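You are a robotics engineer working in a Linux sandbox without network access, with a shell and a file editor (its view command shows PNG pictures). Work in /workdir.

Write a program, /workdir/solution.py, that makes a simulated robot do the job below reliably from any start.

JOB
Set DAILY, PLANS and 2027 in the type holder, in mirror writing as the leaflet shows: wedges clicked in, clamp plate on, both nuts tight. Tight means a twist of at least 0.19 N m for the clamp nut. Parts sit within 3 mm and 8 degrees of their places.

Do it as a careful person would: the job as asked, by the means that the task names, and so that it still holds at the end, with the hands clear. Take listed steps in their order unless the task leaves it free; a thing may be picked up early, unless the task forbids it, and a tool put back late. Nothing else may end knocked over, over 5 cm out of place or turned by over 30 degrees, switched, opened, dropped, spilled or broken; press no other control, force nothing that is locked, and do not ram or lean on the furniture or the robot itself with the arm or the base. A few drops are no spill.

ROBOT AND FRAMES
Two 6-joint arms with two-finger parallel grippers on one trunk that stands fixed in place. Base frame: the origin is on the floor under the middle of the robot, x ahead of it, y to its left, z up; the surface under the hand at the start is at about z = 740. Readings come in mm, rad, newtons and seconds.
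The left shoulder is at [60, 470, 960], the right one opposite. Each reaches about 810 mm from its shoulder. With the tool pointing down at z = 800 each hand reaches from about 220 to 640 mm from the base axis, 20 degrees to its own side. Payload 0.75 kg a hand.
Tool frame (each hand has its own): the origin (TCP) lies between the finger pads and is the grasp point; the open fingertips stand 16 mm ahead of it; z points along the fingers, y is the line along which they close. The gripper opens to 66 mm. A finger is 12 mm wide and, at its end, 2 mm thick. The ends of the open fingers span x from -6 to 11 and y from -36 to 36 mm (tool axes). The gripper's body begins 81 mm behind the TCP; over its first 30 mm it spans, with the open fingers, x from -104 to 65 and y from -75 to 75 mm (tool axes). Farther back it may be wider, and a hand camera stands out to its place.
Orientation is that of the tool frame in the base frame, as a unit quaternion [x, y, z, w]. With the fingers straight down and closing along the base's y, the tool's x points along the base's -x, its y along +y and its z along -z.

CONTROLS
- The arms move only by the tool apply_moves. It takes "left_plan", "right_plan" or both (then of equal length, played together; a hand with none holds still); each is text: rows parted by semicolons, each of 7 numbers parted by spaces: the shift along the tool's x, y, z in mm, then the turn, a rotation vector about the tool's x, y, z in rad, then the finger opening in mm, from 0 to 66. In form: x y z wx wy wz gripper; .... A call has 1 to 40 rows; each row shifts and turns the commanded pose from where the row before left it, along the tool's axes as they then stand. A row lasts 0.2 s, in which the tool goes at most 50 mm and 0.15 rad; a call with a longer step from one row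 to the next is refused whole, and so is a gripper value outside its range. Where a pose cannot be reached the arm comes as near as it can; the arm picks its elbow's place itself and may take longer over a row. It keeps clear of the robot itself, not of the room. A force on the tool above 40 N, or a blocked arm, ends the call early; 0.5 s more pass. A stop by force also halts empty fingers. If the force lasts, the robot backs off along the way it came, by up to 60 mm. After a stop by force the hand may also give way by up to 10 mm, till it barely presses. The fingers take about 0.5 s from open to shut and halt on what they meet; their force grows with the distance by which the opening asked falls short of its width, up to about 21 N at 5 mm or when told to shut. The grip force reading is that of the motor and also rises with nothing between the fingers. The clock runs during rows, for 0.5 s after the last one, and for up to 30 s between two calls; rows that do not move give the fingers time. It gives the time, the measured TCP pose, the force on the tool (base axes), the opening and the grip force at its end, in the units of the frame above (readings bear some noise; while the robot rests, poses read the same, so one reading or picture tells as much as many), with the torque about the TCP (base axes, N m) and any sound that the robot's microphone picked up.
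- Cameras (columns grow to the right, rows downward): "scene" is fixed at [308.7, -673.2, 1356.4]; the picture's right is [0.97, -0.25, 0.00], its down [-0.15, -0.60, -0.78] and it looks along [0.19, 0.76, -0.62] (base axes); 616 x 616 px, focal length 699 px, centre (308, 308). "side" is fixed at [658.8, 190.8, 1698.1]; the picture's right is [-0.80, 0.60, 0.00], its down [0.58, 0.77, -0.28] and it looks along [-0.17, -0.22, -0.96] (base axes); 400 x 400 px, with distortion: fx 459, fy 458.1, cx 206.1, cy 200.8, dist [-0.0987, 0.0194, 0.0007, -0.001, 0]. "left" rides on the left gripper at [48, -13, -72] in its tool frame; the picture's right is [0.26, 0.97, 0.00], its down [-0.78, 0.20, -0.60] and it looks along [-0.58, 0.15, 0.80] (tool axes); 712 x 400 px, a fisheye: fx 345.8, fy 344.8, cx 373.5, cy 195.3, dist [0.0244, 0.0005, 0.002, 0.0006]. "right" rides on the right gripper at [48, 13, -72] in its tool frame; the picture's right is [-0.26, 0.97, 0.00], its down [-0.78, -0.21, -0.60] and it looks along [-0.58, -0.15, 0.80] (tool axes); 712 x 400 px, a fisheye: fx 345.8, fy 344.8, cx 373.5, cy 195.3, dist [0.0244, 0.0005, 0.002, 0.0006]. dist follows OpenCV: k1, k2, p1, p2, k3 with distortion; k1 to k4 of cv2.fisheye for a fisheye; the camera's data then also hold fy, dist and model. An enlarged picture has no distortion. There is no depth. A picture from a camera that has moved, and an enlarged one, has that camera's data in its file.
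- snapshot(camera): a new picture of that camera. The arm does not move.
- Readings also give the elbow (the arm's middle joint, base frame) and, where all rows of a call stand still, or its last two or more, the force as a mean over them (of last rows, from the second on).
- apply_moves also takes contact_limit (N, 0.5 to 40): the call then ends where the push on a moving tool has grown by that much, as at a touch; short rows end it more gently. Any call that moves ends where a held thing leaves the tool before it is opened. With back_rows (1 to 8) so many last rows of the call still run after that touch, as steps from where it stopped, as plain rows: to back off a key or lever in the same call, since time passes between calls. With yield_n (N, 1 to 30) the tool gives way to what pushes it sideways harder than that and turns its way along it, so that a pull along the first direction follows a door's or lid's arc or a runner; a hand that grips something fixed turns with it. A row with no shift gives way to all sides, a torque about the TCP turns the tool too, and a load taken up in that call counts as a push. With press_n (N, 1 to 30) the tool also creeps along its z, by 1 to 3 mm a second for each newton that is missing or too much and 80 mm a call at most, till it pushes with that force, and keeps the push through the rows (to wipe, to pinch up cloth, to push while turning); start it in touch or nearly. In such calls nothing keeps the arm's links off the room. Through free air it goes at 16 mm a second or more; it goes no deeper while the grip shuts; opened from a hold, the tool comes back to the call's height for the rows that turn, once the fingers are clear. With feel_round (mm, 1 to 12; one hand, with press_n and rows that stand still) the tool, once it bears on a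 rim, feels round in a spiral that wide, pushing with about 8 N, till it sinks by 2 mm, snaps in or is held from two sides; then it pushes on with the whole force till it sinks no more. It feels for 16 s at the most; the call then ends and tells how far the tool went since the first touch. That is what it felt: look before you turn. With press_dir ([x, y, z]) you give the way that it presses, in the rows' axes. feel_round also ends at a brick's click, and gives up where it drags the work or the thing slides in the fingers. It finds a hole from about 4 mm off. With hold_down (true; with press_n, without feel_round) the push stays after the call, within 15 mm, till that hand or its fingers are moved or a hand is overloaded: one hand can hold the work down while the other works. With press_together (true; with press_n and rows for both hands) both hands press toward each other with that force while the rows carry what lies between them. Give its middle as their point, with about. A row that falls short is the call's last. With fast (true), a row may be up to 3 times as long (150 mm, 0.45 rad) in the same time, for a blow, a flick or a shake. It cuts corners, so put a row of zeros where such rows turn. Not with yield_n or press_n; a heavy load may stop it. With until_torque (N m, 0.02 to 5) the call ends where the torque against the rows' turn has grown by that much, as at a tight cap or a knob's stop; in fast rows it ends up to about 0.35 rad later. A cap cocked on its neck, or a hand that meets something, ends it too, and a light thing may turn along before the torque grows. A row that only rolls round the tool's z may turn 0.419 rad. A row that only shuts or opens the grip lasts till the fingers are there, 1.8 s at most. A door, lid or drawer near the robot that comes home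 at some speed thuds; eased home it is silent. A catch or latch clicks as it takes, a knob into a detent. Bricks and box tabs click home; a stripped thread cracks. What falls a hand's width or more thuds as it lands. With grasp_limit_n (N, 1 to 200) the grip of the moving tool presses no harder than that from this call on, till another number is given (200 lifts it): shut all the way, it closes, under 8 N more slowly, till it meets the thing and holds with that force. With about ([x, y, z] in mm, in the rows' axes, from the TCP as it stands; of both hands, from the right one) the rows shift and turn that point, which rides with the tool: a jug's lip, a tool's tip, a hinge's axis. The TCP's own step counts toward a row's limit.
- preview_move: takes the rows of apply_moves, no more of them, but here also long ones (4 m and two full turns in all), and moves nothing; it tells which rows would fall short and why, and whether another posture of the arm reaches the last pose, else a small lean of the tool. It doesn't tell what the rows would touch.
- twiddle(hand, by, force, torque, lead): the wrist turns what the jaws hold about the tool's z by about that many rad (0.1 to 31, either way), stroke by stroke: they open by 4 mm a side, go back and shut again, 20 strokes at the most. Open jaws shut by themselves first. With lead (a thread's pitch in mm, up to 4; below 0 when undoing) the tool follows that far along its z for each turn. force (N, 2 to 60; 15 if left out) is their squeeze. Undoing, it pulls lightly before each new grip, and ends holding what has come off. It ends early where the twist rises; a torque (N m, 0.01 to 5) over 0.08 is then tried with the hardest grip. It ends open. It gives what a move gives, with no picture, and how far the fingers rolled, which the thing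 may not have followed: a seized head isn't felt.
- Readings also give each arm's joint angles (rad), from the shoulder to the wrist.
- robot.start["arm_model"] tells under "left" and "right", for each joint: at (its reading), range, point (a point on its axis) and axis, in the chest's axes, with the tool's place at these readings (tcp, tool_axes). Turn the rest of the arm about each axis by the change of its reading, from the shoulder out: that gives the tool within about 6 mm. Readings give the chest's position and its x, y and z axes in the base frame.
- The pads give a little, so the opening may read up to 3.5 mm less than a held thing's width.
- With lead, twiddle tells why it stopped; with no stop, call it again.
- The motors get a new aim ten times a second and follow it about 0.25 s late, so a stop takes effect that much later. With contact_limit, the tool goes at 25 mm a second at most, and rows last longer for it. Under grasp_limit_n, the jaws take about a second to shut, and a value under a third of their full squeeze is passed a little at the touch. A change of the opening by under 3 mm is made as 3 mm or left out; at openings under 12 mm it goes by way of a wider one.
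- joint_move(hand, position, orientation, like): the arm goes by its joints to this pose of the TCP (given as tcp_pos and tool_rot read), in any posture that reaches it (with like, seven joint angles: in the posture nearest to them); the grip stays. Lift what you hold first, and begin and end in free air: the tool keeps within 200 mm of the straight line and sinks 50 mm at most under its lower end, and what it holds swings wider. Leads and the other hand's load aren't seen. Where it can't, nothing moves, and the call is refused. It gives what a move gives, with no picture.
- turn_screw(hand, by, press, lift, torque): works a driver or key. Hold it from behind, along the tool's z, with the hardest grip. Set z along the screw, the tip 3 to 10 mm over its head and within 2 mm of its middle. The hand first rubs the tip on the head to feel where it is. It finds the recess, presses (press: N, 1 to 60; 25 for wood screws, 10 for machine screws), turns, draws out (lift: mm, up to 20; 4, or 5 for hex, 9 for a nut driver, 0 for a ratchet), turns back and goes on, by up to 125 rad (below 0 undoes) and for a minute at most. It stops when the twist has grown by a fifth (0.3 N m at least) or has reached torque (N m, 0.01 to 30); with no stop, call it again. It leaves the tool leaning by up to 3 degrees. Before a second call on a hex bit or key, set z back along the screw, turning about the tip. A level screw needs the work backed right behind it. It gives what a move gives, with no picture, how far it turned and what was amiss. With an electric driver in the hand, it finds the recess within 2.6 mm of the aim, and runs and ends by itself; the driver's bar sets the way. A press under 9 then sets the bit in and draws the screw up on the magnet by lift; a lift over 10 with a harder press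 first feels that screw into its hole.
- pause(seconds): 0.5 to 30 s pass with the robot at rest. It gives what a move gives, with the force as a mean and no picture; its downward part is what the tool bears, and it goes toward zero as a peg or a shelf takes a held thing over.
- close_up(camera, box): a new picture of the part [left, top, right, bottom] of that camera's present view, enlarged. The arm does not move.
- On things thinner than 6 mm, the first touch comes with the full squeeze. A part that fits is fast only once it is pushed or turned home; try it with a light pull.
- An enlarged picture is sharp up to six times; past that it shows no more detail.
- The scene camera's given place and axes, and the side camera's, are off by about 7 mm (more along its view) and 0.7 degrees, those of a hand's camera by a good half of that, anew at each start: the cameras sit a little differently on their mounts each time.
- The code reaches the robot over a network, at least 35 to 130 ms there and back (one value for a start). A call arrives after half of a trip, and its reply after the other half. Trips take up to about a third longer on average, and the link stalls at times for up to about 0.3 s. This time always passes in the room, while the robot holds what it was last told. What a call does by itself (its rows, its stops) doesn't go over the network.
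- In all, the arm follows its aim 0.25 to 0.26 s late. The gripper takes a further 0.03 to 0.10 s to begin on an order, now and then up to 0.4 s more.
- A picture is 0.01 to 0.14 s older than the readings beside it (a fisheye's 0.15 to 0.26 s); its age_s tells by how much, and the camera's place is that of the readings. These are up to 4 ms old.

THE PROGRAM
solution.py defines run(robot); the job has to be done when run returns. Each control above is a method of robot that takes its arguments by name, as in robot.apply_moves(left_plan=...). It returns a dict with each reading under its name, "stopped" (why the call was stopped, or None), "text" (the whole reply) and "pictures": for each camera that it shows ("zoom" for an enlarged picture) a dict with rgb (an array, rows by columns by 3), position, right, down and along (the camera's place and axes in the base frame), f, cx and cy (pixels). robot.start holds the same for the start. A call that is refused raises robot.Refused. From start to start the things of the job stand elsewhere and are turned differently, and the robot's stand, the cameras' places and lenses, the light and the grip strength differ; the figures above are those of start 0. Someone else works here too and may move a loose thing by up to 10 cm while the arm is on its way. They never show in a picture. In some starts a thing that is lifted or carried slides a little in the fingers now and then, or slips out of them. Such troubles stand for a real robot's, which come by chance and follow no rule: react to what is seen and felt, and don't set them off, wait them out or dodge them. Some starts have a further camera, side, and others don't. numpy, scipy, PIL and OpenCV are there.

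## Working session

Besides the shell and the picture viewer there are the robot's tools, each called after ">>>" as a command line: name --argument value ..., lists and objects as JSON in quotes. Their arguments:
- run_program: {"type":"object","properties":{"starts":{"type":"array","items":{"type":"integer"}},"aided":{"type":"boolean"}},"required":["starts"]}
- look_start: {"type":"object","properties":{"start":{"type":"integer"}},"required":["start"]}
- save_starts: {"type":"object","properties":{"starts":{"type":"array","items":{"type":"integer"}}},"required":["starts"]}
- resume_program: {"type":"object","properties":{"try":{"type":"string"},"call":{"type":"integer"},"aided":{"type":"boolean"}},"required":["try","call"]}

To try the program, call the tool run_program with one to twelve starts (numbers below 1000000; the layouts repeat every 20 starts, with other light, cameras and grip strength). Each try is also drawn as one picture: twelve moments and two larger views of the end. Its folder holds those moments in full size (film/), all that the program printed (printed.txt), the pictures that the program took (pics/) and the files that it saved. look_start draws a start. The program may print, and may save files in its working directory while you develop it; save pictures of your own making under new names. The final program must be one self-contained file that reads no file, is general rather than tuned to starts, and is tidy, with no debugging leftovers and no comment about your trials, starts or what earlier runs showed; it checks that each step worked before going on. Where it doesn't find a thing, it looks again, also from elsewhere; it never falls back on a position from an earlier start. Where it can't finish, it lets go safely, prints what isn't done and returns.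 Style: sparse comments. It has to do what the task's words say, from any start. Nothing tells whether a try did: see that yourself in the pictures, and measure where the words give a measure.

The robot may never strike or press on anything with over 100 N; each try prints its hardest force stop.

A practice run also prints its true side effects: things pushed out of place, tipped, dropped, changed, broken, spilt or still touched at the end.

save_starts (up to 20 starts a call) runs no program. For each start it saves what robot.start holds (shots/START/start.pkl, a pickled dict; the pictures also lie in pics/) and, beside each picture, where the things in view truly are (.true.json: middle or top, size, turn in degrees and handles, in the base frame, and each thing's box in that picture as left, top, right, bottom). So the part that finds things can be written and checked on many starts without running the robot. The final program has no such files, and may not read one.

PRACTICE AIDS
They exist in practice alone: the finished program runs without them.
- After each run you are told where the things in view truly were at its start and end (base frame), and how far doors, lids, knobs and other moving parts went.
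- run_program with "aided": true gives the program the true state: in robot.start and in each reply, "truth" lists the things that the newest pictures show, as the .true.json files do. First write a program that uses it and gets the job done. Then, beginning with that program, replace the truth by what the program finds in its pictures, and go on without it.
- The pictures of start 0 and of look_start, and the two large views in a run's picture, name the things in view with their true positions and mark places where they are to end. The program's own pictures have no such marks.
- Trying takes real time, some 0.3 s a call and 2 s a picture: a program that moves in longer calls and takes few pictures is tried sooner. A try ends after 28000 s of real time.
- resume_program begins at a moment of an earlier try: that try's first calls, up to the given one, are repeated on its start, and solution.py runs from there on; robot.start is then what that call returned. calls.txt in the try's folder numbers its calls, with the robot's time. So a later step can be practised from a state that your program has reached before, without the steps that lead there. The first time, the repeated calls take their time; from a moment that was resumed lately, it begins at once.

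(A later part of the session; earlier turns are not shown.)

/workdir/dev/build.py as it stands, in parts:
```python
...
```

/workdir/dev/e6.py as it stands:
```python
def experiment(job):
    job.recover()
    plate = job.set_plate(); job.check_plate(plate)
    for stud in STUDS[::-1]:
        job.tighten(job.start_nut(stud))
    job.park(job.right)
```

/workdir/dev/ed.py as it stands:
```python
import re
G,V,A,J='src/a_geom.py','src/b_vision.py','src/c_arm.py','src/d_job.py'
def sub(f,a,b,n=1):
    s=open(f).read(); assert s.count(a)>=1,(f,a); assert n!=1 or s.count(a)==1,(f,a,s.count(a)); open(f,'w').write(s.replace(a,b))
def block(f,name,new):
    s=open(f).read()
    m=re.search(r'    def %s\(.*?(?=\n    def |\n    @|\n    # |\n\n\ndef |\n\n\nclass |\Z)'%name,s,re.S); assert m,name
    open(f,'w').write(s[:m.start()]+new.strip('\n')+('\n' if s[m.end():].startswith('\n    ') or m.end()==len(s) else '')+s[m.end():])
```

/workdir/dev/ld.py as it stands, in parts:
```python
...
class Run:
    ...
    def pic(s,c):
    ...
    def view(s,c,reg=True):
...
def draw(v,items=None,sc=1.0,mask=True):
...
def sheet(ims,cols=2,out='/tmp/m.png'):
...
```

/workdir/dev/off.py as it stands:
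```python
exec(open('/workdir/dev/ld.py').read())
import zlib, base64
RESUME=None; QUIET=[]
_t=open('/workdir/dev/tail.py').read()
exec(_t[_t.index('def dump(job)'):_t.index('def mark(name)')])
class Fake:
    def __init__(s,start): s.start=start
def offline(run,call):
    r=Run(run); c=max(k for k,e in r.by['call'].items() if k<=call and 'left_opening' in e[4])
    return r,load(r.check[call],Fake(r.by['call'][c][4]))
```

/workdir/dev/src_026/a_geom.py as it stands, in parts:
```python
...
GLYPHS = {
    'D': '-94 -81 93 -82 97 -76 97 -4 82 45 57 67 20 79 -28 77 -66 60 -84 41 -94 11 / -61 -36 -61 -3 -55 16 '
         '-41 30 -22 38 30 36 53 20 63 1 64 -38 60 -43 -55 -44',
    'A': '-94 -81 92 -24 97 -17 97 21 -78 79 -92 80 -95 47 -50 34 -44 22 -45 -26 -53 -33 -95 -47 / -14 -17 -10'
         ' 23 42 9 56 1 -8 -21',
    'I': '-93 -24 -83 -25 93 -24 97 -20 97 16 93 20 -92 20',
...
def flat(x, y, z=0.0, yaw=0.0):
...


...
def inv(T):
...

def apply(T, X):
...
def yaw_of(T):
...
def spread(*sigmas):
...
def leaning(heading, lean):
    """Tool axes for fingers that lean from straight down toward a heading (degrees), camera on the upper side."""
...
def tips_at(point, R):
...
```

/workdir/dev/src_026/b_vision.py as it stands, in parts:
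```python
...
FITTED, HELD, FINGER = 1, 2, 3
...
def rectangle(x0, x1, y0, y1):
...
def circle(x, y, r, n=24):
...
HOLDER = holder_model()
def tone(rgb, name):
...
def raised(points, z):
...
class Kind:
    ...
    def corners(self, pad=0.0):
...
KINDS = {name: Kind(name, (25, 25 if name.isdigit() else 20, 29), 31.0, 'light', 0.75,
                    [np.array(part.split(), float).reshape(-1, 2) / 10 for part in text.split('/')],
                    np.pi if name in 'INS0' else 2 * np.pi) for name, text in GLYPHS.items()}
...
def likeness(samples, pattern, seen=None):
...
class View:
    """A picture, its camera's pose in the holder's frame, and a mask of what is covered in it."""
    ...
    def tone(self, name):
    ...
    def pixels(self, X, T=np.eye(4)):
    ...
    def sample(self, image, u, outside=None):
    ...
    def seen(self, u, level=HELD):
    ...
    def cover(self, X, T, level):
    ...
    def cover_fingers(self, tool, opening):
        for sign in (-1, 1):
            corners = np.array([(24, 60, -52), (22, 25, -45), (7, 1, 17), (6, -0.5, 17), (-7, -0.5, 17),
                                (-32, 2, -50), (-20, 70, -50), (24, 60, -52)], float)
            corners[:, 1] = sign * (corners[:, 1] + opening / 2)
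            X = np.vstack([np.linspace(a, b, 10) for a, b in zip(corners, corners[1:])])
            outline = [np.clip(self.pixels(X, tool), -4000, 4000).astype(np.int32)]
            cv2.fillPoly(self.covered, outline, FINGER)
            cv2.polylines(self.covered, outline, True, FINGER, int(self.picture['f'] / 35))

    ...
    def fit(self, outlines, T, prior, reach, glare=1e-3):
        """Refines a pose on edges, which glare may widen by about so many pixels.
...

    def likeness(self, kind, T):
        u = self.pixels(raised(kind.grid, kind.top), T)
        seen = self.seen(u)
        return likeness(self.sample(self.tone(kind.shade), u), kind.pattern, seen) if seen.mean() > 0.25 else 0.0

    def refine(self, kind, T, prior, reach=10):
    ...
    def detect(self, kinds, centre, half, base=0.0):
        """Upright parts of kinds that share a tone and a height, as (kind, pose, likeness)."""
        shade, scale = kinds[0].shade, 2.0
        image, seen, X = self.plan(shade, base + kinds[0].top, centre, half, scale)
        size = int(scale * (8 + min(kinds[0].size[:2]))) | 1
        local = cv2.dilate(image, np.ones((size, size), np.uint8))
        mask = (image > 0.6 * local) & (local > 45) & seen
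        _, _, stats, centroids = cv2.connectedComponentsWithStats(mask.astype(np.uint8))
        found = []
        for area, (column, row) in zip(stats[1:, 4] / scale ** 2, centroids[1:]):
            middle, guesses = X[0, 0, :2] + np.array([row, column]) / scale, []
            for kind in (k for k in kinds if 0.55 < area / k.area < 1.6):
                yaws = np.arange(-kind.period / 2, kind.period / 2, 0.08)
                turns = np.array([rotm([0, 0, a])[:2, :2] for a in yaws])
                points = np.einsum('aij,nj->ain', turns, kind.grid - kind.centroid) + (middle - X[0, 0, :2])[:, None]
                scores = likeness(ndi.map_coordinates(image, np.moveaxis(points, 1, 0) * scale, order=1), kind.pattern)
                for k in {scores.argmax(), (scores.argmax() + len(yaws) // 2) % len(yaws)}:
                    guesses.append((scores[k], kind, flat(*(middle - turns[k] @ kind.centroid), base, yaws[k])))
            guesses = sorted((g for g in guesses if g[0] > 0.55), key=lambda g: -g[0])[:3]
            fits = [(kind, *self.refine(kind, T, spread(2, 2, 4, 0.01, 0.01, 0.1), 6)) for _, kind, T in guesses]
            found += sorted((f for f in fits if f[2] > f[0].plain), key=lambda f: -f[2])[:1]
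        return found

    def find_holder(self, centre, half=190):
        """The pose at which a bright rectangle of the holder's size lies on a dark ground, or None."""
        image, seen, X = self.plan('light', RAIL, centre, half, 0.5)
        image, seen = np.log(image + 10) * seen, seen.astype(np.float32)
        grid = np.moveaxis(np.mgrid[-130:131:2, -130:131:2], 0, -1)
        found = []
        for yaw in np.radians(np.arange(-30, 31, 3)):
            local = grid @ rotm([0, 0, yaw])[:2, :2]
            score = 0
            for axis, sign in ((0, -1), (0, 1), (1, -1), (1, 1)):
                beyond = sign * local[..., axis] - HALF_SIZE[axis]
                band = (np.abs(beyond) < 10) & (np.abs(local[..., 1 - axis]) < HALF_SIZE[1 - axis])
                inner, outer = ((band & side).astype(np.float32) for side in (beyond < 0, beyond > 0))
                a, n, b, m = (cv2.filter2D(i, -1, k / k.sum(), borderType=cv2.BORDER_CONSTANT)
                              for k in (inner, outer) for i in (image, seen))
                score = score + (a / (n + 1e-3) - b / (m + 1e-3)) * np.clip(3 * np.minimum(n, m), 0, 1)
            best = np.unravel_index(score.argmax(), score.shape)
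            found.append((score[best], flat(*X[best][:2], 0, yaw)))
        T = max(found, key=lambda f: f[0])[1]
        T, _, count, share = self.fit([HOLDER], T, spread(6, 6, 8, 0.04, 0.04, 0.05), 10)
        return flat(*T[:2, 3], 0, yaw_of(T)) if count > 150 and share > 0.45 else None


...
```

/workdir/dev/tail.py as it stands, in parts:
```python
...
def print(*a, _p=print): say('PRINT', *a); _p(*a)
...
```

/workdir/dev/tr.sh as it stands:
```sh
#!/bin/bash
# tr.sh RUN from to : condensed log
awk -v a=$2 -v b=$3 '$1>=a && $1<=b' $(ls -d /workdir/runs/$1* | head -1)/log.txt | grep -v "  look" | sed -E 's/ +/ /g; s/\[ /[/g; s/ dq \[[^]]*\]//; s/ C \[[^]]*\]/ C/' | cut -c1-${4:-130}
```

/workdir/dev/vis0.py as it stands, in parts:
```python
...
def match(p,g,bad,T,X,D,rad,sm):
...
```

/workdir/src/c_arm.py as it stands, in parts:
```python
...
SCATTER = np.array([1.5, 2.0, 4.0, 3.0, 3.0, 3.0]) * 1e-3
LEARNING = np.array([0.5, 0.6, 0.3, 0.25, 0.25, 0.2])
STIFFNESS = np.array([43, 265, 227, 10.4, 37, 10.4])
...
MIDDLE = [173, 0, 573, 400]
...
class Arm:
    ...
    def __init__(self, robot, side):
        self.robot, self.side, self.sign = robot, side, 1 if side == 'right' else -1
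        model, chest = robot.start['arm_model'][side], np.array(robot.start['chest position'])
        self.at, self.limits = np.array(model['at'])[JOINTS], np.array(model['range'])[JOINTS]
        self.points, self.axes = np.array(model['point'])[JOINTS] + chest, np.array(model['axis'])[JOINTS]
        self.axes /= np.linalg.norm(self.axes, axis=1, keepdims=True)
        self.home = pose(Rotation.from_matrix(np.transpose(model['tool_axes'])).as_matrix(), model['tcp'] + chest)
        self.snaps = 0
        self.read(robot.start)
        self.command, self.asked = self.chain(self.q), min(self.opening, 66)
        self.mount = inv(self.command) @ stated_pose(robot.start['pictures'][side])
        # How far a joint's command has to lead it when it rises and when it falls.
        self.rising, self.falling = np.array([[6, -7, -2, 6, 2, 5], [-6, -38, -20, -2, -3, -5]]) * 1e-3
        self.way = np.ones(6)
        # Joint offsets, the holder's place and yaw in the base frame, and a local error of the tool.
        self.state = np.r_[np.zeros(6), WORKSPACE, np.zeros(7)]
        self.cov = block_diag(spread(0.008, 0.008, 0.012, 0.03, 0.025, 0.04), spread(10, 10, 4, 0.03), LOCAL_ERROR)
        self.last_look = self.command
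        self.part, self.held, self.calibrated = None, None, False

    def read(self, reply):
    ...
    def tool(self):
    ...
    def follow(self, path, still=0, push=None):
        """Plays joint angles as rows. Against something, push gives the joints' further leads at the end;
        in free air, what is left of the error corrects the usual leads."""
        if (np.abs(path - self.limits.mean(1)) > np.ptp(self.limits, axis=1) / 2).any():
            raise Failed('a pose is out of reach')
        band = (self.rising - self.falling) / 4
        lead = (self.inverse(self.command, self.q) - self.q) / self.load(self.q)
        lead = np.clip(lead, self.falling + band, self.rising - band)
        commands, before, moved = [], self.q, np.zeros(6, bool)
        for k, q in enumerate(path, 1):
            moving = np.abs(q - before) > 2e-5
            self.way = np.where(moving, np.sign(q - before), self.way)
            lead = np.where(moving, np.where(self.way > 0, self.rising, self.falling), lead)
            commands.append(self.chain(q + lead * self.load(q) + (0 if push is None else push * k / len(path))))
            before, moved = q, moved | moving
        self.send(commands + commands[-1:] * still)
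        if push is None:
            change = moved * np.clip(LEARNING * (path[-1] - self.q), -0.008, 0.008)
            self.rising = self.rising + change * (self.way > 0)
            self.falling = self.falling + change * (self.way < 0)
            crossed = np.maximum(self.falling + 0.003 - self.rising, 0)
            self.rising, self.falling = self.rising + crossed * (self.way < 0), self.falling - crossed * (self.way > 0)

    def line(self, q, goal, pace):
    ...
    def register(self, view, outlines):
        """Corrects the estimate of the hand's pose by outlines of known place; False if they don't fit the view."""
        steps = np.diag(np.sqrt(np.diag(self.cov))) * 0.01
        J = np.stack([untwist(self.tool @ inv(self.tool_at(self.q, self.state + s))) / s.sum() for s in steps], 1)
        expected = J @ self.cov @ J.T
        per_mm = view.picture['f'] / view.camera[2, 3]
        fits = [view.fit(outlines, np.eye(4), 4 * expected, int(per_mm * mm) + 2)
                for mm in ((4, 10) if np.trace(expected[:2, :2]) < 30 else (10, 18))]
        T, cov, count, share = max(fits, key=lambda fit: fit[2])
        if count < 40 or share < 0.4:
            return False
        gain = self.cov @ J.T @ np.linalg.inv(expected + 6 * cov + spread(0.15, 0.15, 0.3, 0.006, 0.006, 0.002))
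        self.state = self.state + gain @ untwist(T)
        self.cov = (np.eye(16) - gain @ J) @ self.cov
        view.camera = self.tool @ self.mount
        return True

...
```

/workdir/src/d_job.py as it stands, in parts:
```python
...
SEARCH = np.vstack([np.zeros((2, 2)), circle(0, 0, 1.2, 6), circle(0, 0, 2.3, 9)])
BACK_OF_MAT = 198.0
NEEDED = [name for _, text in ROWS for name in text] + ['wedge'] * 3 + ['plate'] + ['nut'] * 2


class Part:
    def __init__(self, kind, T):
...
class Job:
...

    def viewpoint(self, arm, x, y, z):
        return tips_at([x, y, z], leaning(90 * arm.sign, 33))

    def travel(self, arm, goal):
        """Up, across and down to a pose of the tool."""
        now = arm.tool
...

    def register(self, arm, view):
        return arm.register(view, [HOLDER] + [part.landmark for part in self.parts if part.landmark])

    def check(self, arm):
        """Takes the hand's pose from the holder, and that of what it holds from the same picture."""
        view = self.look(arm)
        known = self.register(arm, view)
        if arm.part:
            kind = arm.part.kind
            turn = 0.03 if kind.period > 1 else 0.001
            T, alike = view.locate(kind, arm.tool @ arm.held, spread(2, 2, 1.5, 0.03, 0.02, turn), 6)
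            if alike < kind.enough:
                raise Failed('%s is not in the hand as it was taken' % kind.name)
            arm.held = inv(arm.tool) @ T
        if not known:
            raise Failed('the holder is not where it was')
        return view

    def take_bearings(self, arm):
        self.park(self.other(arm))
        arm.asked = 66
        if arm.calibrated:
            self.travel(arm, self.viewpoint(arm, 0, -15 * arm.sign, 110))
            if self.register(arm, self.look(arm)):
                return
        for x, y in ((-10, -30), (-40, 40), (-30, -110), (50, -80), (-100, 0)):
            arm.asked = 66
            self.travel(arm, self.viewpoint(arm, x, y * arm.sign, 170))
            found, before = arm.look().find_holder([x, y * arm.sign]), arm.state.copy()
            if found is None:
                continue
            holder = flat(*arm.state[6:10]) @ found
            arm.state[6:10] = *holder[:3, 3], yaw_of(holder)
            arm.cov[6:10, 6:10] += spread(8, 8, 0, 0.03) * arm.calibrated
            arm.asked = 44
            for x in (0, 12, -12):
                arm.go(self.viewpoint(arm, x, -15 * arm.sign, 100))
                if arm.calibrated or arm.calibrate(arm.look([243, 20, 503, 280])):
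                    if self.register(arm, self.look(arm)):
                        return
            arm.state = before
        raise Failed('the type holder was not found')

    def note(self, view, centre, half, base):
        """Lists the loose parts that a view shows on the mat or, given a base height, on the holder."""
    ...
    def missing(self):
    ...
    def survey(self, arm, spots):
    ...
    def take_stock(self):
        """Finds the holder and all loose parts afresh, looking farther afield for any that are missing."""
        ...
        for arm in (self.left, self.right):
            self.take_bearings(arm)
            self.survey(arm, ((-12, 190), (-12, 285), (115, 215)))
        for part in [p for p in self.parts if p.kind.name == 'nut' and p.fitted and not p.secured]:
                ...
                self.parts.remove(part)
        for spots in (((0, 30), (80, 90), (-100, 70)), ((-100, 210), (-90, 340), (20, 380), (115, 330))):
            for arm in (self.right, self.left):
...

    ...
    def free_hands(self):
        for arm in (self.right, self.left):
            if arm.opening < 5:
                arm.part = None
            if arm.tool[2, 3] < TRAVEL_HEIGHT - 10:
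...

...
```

```bash
cd /workdir && cat > /tmp/e1.py <<'EOF'
exec(open('dev/ed.py').read())
sub(A,"""        # How far a joint's command has to lead it when it rises and when it falls.
        self.rising, self.falling = np.array([[6, -7, -2, 6, 2, 5], [-6, -38, -20, -2, -3, -5]]) * 1e-3
        self.way = np.ones(6)
""","""        self.rising, self.falling, self.way = *LEADS, np.ones(6)
""")
sub(A,"""LEARNING = np.array""","""# How far a joint's command has to lead it when it rises and when it falls, and by how much that may vary.
LEADS = np.array([[6, -8, -3, 5, 2, 5], [-6, -38, -19, -1, -3, -5]]) * 1e-3
LEADS_VARY = np.array([7, 12, 11, 7, 9, 7]) * 1e-3
LEARNING = np.array""")
sub(A,"""            self.rising = self.rising + change * (self.way > 0)
            self.falling = self.falling + change * (self.way < 0)
            crossed = np.maximum(self.falling + 0.003 - self.rising, 0)
            self.rising, self.falling = self.rising + crossed * (self.way < 0), self.falling - crossed * (self.way > 0)
""","""            leads = [self.rising + change * (self.way > 0), self.falling + change * (self.way < 0)]
            rising, falling = np.clip(leads, LEADS - LEADS_VARY, LEADS + LEADS_VARY)
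            crossed = np.maximum(falling + 0.003 - rising, 0)
            self.rising, self.falling = rising + crossed * (self.way < 0), falling - crossed * (self.way > 0)
""")
sub(V,"""        T = max(found, key=lambda f: f[0])[1]
        T, _, count, share = self.fit([HOLDER], T, spread(6, 6, 8, 0.04, 0.04, 0.05), 10)
        return flat(*T[:2, 3], 0, yaw_of(T)) if count > 150 and share > 0.45 else None
""","""        return max(found, key=lambda f: f[0])[1]
""")
sub(V,"""lies on a dark ground, or None.""","""lies on a dark ground.""")
EOF
python3 /tmp/e1.py; python3 - <<'EOF'
exec(open('/workdir/dev/off.py').read())
r,job=offline('026_start33',619)
ims=[]
for c,cen in zip((625,627,629,643,645,647,649,651),((-10,30),(-40,-40),(-30,110),(-10,-30),(-40,40),(-30,-110),(50,-80),(-100,0))):
    v=r.view(c); T=v.find_holder(cen)
    a=v.fit([HOLDER], T, spread(6, 6, 8, 0.04, 0.04, 0.05), 10)
    for p in job.parts:
        if p.fitted: v.cover(p.kind.corners(1.5),T@p.pose,FITTED)
    O=[HOLDER]+[p.landmark for p in job.parts if p.landmark]
    b=v.fit(O, T, spread(6, 6, 8, 0.04, 0.04, 0.05), 10); b2=v.fit(O, T, spread(6, 6, 8, 0.04, 0.04, 0.05), 20)
    print(c,T[:2,3],'%.0f'%np.degrees(yaw_of(T)),a[2],'%.2f'%a[3],'|',b[0][:3,3],'%.1f'%np.degrees(yaw_of(b[0])),b[2],'%.2f'%b[3],'|',b2[0][:3,3],'%.1f'%np.degrees(yaw_of(b2[0])),b2[2],'%.2f'%b2[3])
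    ims.append(draw(v,[(HOLDER.X,T)],0.6,False))
sheet(ims,3)
EOF
```

```text
625 [-12.0   6.0] -9 381 0.36 | [-13.0   7.4  -0.4] -8.0 464 0.59 | [-13.0   7.4  -0.4] -8.0 464 0.59
627 [-14.0   4.0] -6 391 0.42 | [-13.5   7.1   0.0] -7.7 346 0.57 | [-13.5   7.1   0.0] -7.7 346 0.57
629 [-14.0  10.0] -9 430 0.61 | [-14.4   8.0  -0.3] -8.0 325 0.60 | [-14.4   8.0  -0.3] -8.0 325 0.60
643 [-12.0   4.0] -9 405 0.37 | [-12.2   6.0   0.2] -8.2 353 0.47 | [-12.2   6.0   0.2] -8.2 353 0.47
645 [-14.0   6.0] -9 267 0.44 | [-13.7   7.5  -0.7] -7.8 229 0.65 | [-13.7   7.5  -0.6] -7.8 230 0.65
647 [-14.0   2.0] -6 235 0.36 | [-14.3   4.5  -1.4] -7.5 194 0.54 | [-14.3   4.5  -1.3] -7.5 194 0.54
649 [-12.0   4.0] -9 234 0.27 | [-12.1   4.8   1.0] -8.3 275 0.47 | [-12.1   4.7   1.0] -8.3 275 0.47
651 [-16.0   6.0] -9 199 0.34 | [-13.3   6.6   1.0] -8.2 224 0.48 | [-13.3   6.6   1.0] -8.2 224 0.48
```

View /tmp/m.png

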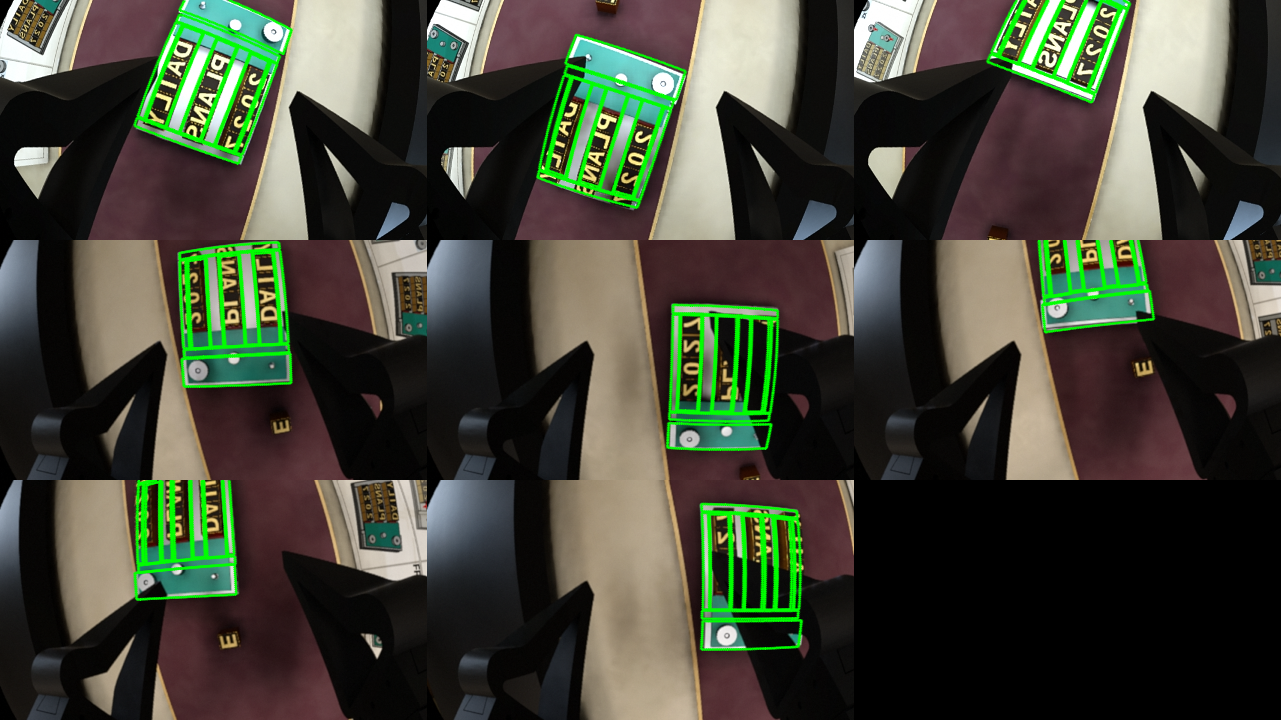

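```bash
cd /workdir && cat > /tmp/e1.py <<'EOF'
exec(open('dev/ed.py').read())
block(J,'look','''
    def cover(self, view, holder):
        for part in self.parts:
            if part.fitted:
                view.cover(part.kind.corners(1.5), holder @ part.pose, FITTED)

    def look(self, arm, box=None):
        view = arm.look(box)
        self.cover(view, np.eye(4))
        if arm.part:
            view.cover(arm.part.kind.corners(3), arm.tool @ arm.held, HELD)
        return view
''')
block(J,'register','''
    def outlines(self):
        return [HOLDER] + [part.landmark for part in self.parts if part.landmark]
''')
sub(J,"known = self.register(arm, view)","known = arm.register(view, self.outlines())")
sub(J,"self.register(arm, self.look(arm))","arm.register(self.look(arm), self.outlines())",2)
sub(J,"""            found, before = arm.look().find_holder([x, y * arm.sign]), arm.state.copy()
            if found is None:
                continue
            holder = flat(*arm.state[6:10]) @ found
""","""            view, before = arm.look(), arm.state.copy()
            found = view.find_holder([x, y * arm.sign])
            self.cover(view, found)
            found, _, count, share = view.fit(self.outlines(), found, spread(6, 6, 8, 0.04, 0.04, 0.05), 10)
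            if count < 120 or share < 0.38:
                continue
            holder = flat(*arm.state[6:10]) @ flat(*found[:2, 3], 0, yaw_of(found))
""")
EOF
python3 /tmp/e1.py; sed -i 's/^other viewpoint/cover outlines other viewpoint/' dev/quiet.txt; dev/tr.sh 026_start34 733 800 150 | grep -v " mv "
```

```text
 734 reg r False 77 0.22 d [0.0 0.0 0.0] [0.0 0.0 0.0]
 734 PRINT Trouble: the holder is not where it was
 735 == recover
 737 == take_stock
 737 == take_bearings left
 741 reg l False 112 0.14 d [0.0 0.0 0.0] [0.0 0.0 0.0]
 749 reg l True 463 0.91 d [-1.6 0.1 -0.5] [-0.1 -0.1 -0.1]
 749 == survey left ((-12, 190), (-12, 285), (115, 215))
 751 det 7 [-50.1 59.4 0.0] 1 0.96; K [-7.7 319.4 0.6] 6 0.98
 753 det K [-8.2 318.7 0.8] 6 0.99
 755 == take_bearings right
 759 reg r True 569 0.80 d [4.6 -8.5 -0.5] [-0.6 -0.8 5.3]
 759 == survey right ((-12, 190), (-12, 285), (115, 215))
 761 det E [25.8 -153.4 1.2] 2 0.97
 765 det E [26.0 -154.5 0.7] 2 0.97
 765 == survey right ((0, 30), (80, 90), (-100, 70))
 767 det 2 [-51.3 -0.8 13.8] -4 0.97; 0 [-49.5 24.0 13.8] -4 0.98; 2 [-48.0 48.4 14.3] -4 0.97; 7 [-46.3 72.8 15.3] -4 0.91; P [-6.9 -6.3 13.5] -5 0.9
 767 det nut [-57.5 -65.8 22.9] 0 0.89
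 769 det 2 [-60.0 3.0 1.5] -2 0.94; 0 [-58.2 29.5 1.6] -3 0.93; 2 [-56.6 55.2 1.9] -3 0.94; P [-12.6 -2.9 1.9] -2 0.93; L [-12.5 18.6 0.4] -4 0.92; A 
 771 det 2 [-49.6 4.6 2.3] -2 0.93; 0 [-47.5 30.7 3.1] -5 0.94; P [-2.6 -1.4 2.7] -2 0.93; L [-0.5 20.2 0.0] -5 0.93
 771 == survey left ((0, 30), (80, 90), (-100, 70))
 775 det 0 [-44.7 18.2 14.1] -0 0.98; 2 [-45.0 42.7 14.4] -0 0.96; 7 [-45.0 67.4 15.6] -0 0.92; 2 [-44.6 -6.7 14.4] -0 0.96; N [-0.4 50.4 15.3] 0 0.98
 777 det 2 [-53.7 -11.0 1.4] 1 0.95; 0 [-53.3 15.6 2.2] -2 0.96; 2 [-54.4 41.2 1.3] 2 0.95; N [-6.0 49.5 3.2] 1 0.92; P [-5.9 -13.4 2.1] 0 0.95; L [-7
 779 det 2 [-43.6 -13.8 2.1] 1 0.94; 0 [-43.9 13.6 5.1] 0 0.96; P [4.4 -16.3 1.9] 3 0.93; L [4.3 3.8 0.2] -0 0.94; A [4.2 25.6 1.9] -0 0.95
 779 == survey right ((-100, 210), (-90, 340), (20, 380), (115, 330))
 783 det E [24.3 -151.3 1.8] 1 0.97
 789 == survey left ((-100, 210), (-90, 340), (20, 380), (115, 330))
 795 det I [-6.8 311.4 -0.7] 6 0.97
 797 det K [-9.9 318.6 0.6] 6 0.98
 799 PRINT Trouble: nut not found
 800 == recover
```

```bash
cd /workdir && python3 - <<'EOF'
exec(open('/workdir/dev/off.py').read())
r=Run('026_start34')
sheet([draw(r.view(c),[],0.55) for c in (765,769,787,789,795)],3)
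v=r.view(765)
for k in (KINDS['nut'],):
    k.plain=0.3
    print([(f[1][:3,3],f[2]) for f in v.detect([k],[115,-215],150)])
EOF
```

```text
[]
```

View /tmp/m.png

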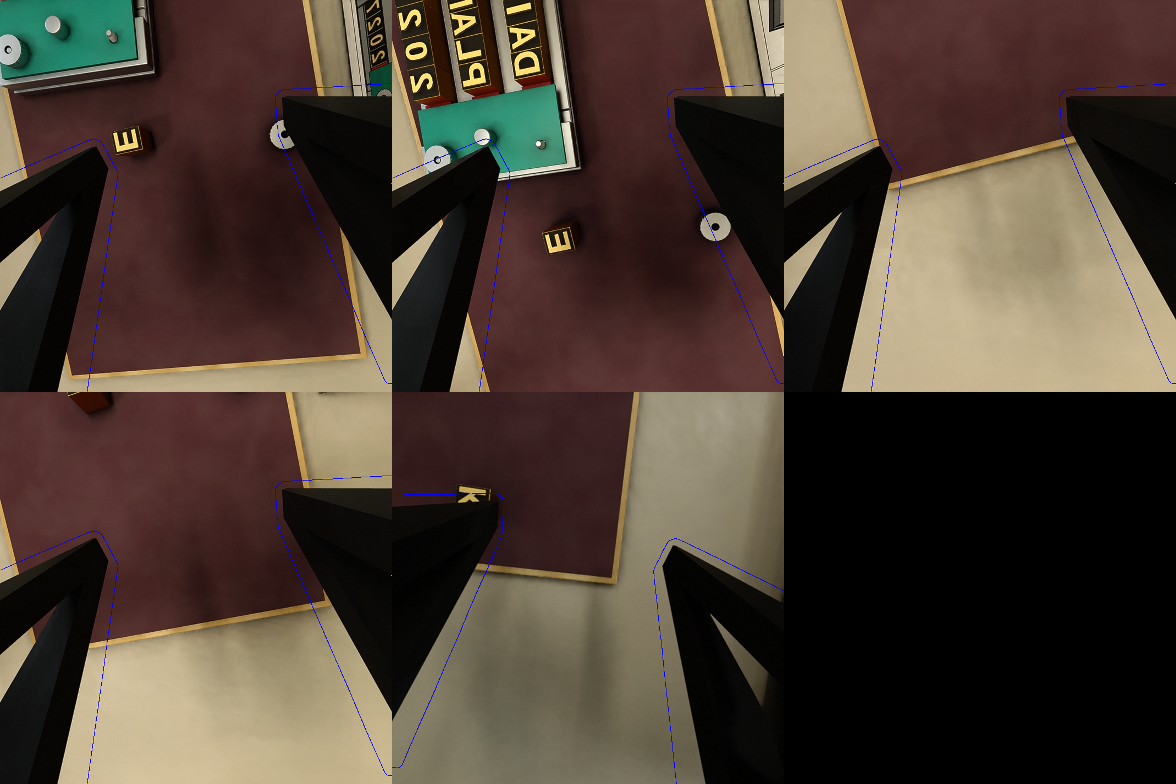

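```bash
cd /workdir && cat > dev/cov.py <<'EOF'
exec(open('/workdir/dev/off.py').read())
r,job=offline('026_start34',737)
pics={'right':r.pic(765),'left':r.pic(751)}
G=np.moveaxis(np.mgrid[-110:200:5,-400:401:5],0,-1).astype(float)
def cover(arm,x,y,z=150):
    T=job.viewpoint(arm,x,-y*arm.sign,z); v=View(pics[arm.side],T@arm.mount); v.cover_fingers(T,66)
    ok=np.ones(G.shape[:2],bool)
    for d in circle(0,0,13,8):
        for h in (10,31): ok&=v.seen(v.pixels(raised(G+d,h)))
    ok&=(np.abs(G-[x,-y*arm.sign])<137).all(-1)
    return ok, arm.room(T)
def show(sets):
    ims=[]; acc=np.zeros(G.shape[:2])
    for spots in sets:
        for arm in (job.right,job.left):
            for s in spots:
                o,room=cover(arm,*s); acc+=o
                if room<0.42: print('room',arm.side,s,'%.2f'%room)
        im=np.stack([(acc==0)*200,np.clip(acc*80,0,255),acc*0],-1).astype(np.uint8)
        im=cv2.resize(im[::-1,::-1],None,fx=5,fy=5,interpolation=cv2.INTER_NEAREST)
        def P(x,y): return int(400-y),int(195-x)
        cv2.rectangle(im,P(68,92),P(-68,-92),(255,255,255)); cv2.rectangle(im,P(190,370),P(-85,-370),(0,0,255))
        ims.append(im)
    sheet(ims,1)
if __name__=='__main__':
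    show(eval(sys.argv[1]))
EOF
python3 dev/cov.py "[((-12, 190), (-12, 285), (115, 215)),((0, 30), (80, 90), (-100, 70)), ((-100, 210), (-90, 340), (20, 380), (115, 330))]"
```

```text
(no output)
```

View /tmp/m.png

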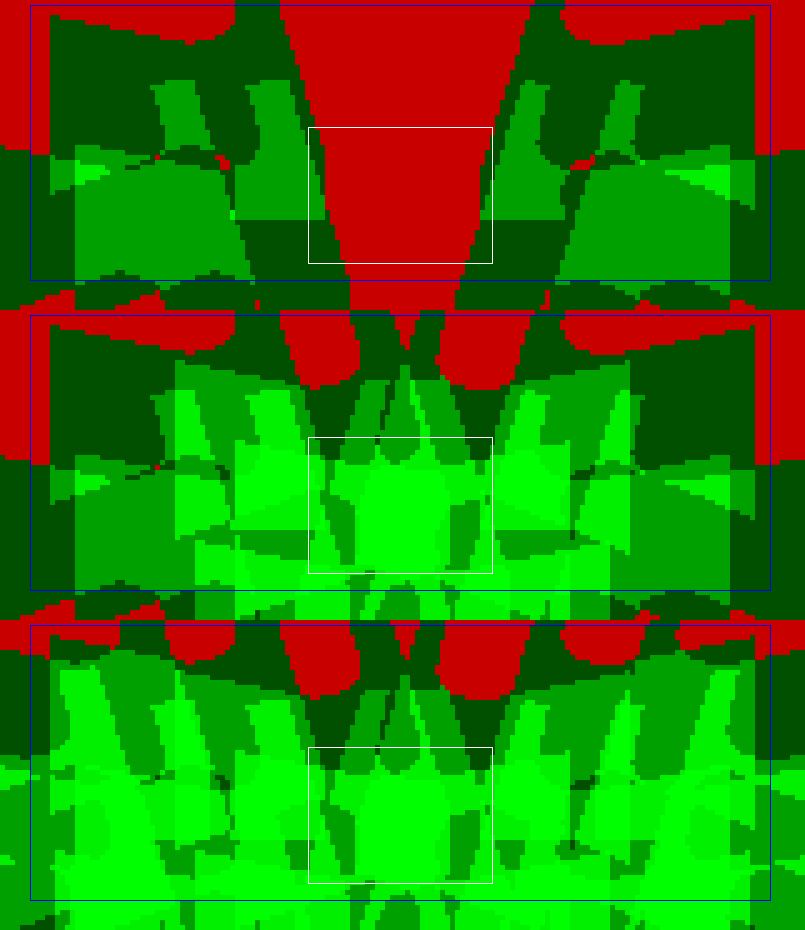

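```bash
cd /workdir && python3 dev/cov.py "[((-14, 190), (-14, 285), (115, 215)),((150,160),(150,290),(0, 30), (70, 90), (-100, 70)), ((150,70),(-100, 210), (-90, 340), (20, 380), (115, 330))]"
```

```text
room right (150, 160) -1.00
room left (150, 160) -1.00
room right (150, 70) -1.00
room left (150, 70) -1.00
```

View /tmp/m.png

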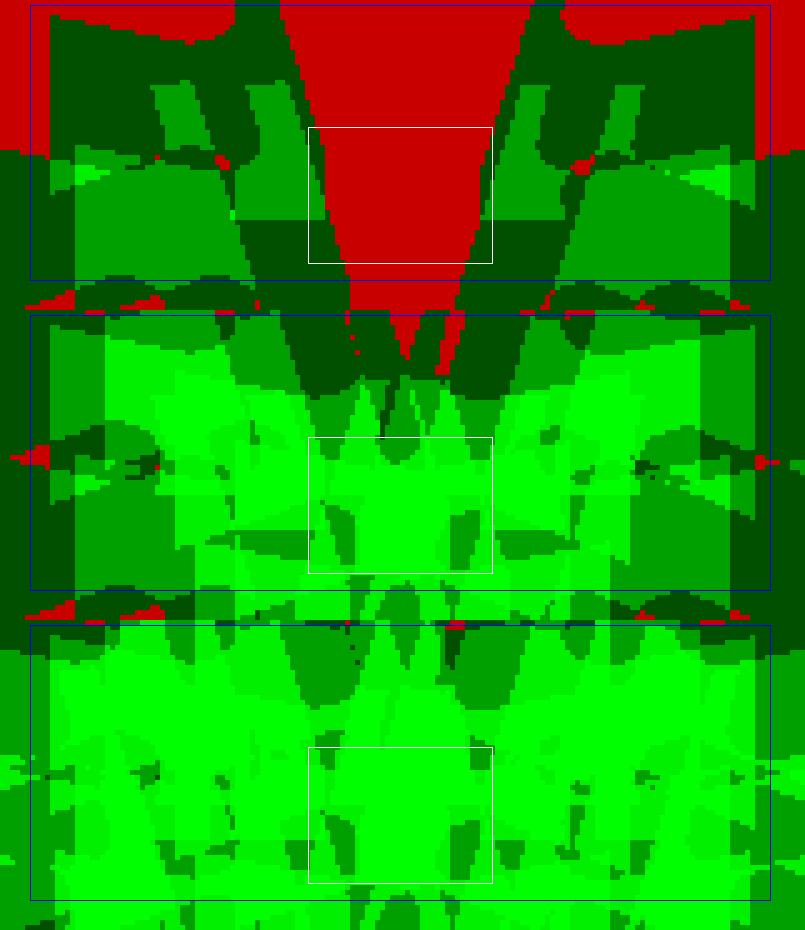

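```bash
cd /workdir && dev/tr.sh 026_start36 128 142 170; dev/tr.sh 026_start39 0 2000 120 | grep -B14 "Trouble: the holder" | head -40
```

```text
 128 mv l 3 tip [46.3 -1.2 45.8] err [0.3 -0.1 0.5]
 129 reg l True 386 0.82 d [-0.0 -0.2 0.1] [0.0 0.0 -0.1]
 129 fit A [48.7 1.8 28.6] [0.4 -7.3 -0.0] moved [-0.0 0.0 -0.0] 0.98
 130 mv l 3 tip [46.0 -1.5 44.3] err [0.3 -0.7 1.9]
 131 mv l 3 tip [46.1 -1.4 43.6] err [0.5 -0.2 1.3]
 132 mv l 3 tip [44.1 -1.5 35.2] err [-1.1 -1.1 -0.3] C part [46.2 1.7 17.9]
 133 mv l 3 tip [42.5 -0.1 34.1] err [0.9 0.6 -0.4] C part [44.4 3.2 16.7]
 134 mv l 7 tip [43.4 2.2 32.5] err [1.1 -1.2 2.9] C part [44.3 4.6 14.9]
 134 == slide left 0
 135 mv l 3 tip [43.4 2.8 32.9] err [-0.5 -6.8 4.5] C part [44.2 5.1 15.3]
 136 mv l 3 tip [43.2 3.9 32.7] err [-0.2 -4.8 4.0] C part [44.2 6.7 15.2]
 137 mv l 3 tip [43.2 5.0 33.3] err [-0.4 -5.0 4.8] C part [44.2 8.0 15.9]
 138 mv l 3 tip [43.2 5.1 33.7] err [-0.8 -5.1 5.3] C part [44.1 7.9 16.2]
 139 mv l 3 tip [43.7 4.8 33.1] err [-0.3 -5.2 4.6] C part [44.5 7.6 15.6]
 140 reg l True 293 0.66 d [0.1 0.2 0.1] [-0.0 0.0 0.0]
 140 fit A [44.7 7.9 15.7] [-0.6 -2.8 -0.1] moved [-0.0 0.0 0.0] 0.98
 140 == release left 34
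 141 >> apply_moves None left hand out of reach, approached as far as the arm can: row 1 (row 1: the arm can't take that pose from this posture; short by 0.0 mm and 0.07 
 141 PRINT Trouble: a pose was out of reach
 295 mv r 3 tip [-46.5 63.9 66.7] err [-2.4 -0.2 -2.4]
 296 mv r 3 tip [-44.7 64.0 66.6] err [-0.6 -0.3 -0.6]
 297 mv r 3 tip [-43.2 64.8 48.5] err [0.7 0.5 1.5]
 298 reg r True 219 0.57 d [-0.1 -0.6 0.3] [-0.1 0.1 0.4]
 298 fit 7 [-41.6 61.0 30.2] [-0.1 -7.3 0.4] moved [0.0 0.0 -0.1] 0.96
 299 mv r 3 tip [-45.0 64.8 44.5] err [-1.1 0.5 0.9]
 300 mv r 3 tip [-44.2 64.7 37.1] err [0.1 0.5 0.5] C part [-42.6 61.5 18.5]
 301 mv r 3 tip [-47.1 63.8 35.7] err [0.8 -0.4 -0.7] C part [-45.8 60.6 17.0]
 302 mv r 8 tip [-44.8 61.5 32.2] err [1.1 -2.5 1.4] C part [-45.4 58.3 13.5]
 302 == slide right 2
 303 mv r 5 tip [-44.0 67.6 32.0] err [-0.2 -3.0 2.0] C part [-45.0 64.7 13.2]
 304 mv r 4 tip [-44.2 71.0 31.6] err [0.4 -1.5 1.4] C part [-45.0 67.9 12.9]
 305 reg r False 149 0.40 d [0.0 0.0 0.0] [0.0 0.0 0.0]
 305 fit 7 [-45.0 68.3 12.8] [0.3 0.3 -0.3] moved [0.1 0.1 -0.1] 0.97
 305 PRINT Trouble: the holder is not where it was
```

```bash
cd /workdir && grep " 141 " runs/026_start36/log.txt | head -1 | cut -c1-420; python3 - <<'EOF'
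exec(open('/workdir/dev/ld.py').read())
r=Run('026_start36'); print(r.by['call'][141][3]); print(r.by['call'][140][2], r.by['call'][139][4]['left_joint angles'], r.by['call'][141][4]['left_joint angles'])
import re
S=[]
for d in sorted(glob.glob('/workdir/runs/026*')):
    for l in open(d+'/log.txt'):
        m=re.match(r' *(\d+) +reg (\w) (\w+) (\d+) ([\d.]+) d (.*)',l)
        if m and (float(m[5])<0.5): print(d[-2:],l.strip()[:90])
r=Run('026_start39'); sheet([draw(r.view(305),None,1.3)],1)
EOF
```

```text
 141   >> apply_moves None left hand out of reach, approached as far as the arm can: row 1 (row 1: the arm can't take that pose from this posture; short by 0.0 mm and 0.07 rad)
{'left_plan': '0.00000 0.00000 0.00000 0.00000 0.00000 0.00000 34.0; 0.00000 0.00000 0.00000 0.00000 0.00000 0.00000 34.0'}
snapshot [0.623, 1.051, 0.0, 0.852, 0.604, 0.916, 1.855] [0.625, 1.051, 0.0, 0.852, 0.597, 0.916, 1.855]
22 504   reg l True 61 0.48 d [ 0.8  0.9 -2.0] [-0.0  0.1 -0.2]
29 783   reg r True 190 0.47 d [ 9.8 -0.7 -1.9] [-0.2 -1.4  2.3]
33 616   reg r False 26 0.07 d [0.0 0.0 0.0] [0.0 0.0 0.0]
33 623   reg l False 100 0.12 d [0.0 0.0 0.0] [0.0 0.0 0.0]
33 641   reg r False 119 0.15 d [0.0 0.0 0.0] [0.0 0.0 0.0]
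33 668   reg r False 122 0.15 d [0.0 0.0 0.0] [0.0 0.0 0.0]
34 11   reg l False 227 0.28 d [0.0 0.0 0.0] [0.0 0.0 0.0]
34 734   reg r False 77 0.22 d [0.0 0.0 0.0] [0.0 0.0 0.0]
34 741   reg l False 112 0.14 d [0.0 0.0 0.0] [0.0 0.0 0.0]
39 305   reg r False 149 0.40 d [0.0 0.0 0.0] [0.0 0.0 0.0]
39 354   reg r True 160 0.43 d [-1.1 -0.0 -0.3] [ 0.1  0.1 -0.3]
```

View /tmp/m.png

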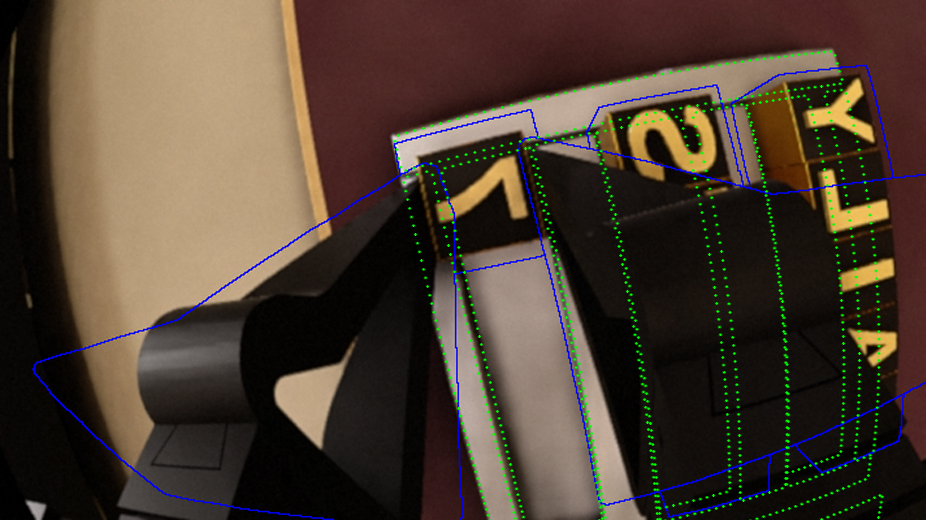

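```bash
cd /workdir && cat > /tmp/e1.py <<'EOF'
exec(open('dev/ed.py').read())
sub(V,"(-32, 2, -50), (-20, 70, -50), (24, 60, -52)], float)","(-42, 2.5, -75), (-20, 70, -70), (24, 60, -52)], float)")
sub(V,"""    def likeness(self, kind, T):
        u = self.pixels(raised(kind.grid, kind.top), T)
        seen = self.seen(u)
        return likeness(self.sample(self.tone(kind.shade), u), kind.pattern, seen) if seen.mean() > 0.25 else 0.0
""","""    def likeness(self, kind, T, least_seen=0.25):
        u = self.pixels(raised(kind.grid, kind.top), T)
        seen = self.seen(u)
        return likeness(self.sample(self.tone(kind.shade), u), kind.pattern, seen) if seen.mean() > least_seen else 0.0
""")
sub(V,"""            found += sorted((f for f in fits if f[2] > f[0].plain), key=lambda f: -f[2])[:1]
""","""            fits = [fit for fit in fits if self.likeness(*fit[:2], 0.8 if fit[0].name in GLYPHS else 0.4) > fit[0].plain]
            found += sorted(fits, key=lambda fit: -fit[2])[:1]
""")
sub(A,"""        if count < 40 or share < 0.4:
            return False
""","""        if count < 40 or share < (0.3 if np.linalg.norm(apply(T, self.tool[:3, 3]) - self.tool[:3, 3]) < 2 else 0.4):
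            return False
""")
block(J,'viewpoint','''
    def viewpoint(self, arm, x, y, z):
        poses = [tips_at([x, y, z], leaning(heading * arm.sign, 33)) for heading in (90, 75, 60, 45)]
        return next((T for T in poses if arm.room(T) > 0.42), poses[-1])
''')
sub(J,"""        if arm.calibrated:
            self.travel(arm, self.viewpoint(arm, 0, -15 * arm.sign, 110))
""","""        if arm.calibrated:
            arm.cov[6:10, 6:10] += spread(5, 5, 0, 0.06)
            self.travel(arm, self.viewpoint(arm, 0, -15 * arm.sign, 110))
""")
sub(J,"""            arm.cov[6:10, 6:10] += spread(8, 8, 0, 0.03) * arm.calibrated
""","")
sub(J,"(((0, 30), (80, 90), (-100, 70)), ((-100, 210), (-90, 340), (20, 380), (115, 330)))","FARTHER_SPOTS")
sub(J,"self.survey(arm, ((-12, 190), (-12, 285), (115, 215)))","self.survey(arm, FIRST_SPOTS)")
sub(J,"BACK_OF_MAT = 198.0\n","""BACK_OF_MAT = 198.0
FIRST_SPOTS = ((-12, 190), (-12, 285), (115, 215))
FARTHER_SPOTS = (((150, 290), (150, 160)), ((0, 30), (70, 90), (-100, 70)),
                 ((-100, 210), (-90, 340), (20, 380), (115, 330), (140, 70)))
""")
sub(J,"""            if arm.opening < 5:
                arm.part = None""","""            if arm.opening < 5 or arm.asked > 0:
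                arm.part = None""")
EOF
python3 /tmp/e1.py; python3 dev/cov.py "[FIRST_SPOTS,*FARTHER_SPOTS]"; python3 - <<'EOF'
exec(open('/workdir/dev/off.py').read())
for run in ('026_start22','026_start25','026_start29','026_start32','026_start33','026_start34','026_start36','026_start37','026_start38','026_start39'):
    r=Run(run); names=[]
    cs=[c for c,e in r.by['look'].items() if e[3]['box']==MIDDLE][:6]
    job=Job.__new__(Job); job.parts=[]
    for c,(x,y) in zip(cs,FIRST_SPOTS*2):
        L=r.by['look'][c]; v=View(r.pic(c),L[3]['camera']); v.cover_fingers(L[3]['camera']@inv(L[3]['mount']),L[3]['opening'])
        job.note(v,[x,y if L[2]=='left' else -y],150,0.0)
    print(run,job.missing(),len(job.parts))
EOF
```

```text
room left (140, 70) 0.41
026_start22 [] 22
026_start25 [] 22
026_start29 [] 22
026_start32 [] 22
026_start33 [] 22
026_start34 [] 22
026_start36 [] 22
026_start37 [] 22
026_start38 [] 22
026_start39 [] 22
```

View /tmp/m.png

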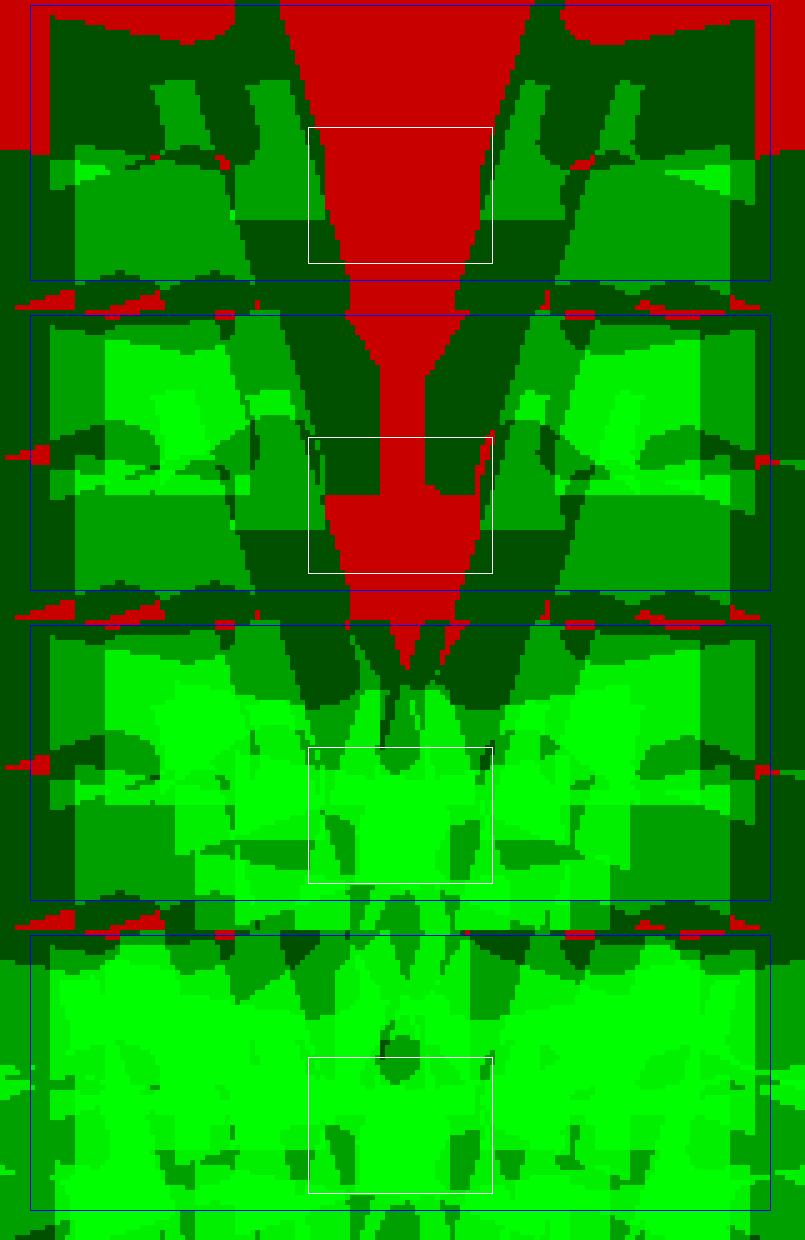

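```bash
cd /workdir && sed -i 's/(115, 330), (140, 70))/(115, 330), (130, 75))/' src/d_job.py && python3 dev/build.py --exp dev/e6.py && python3 -c "import solution" && cp -r src dev/src_027
```

```text
(no output)
```

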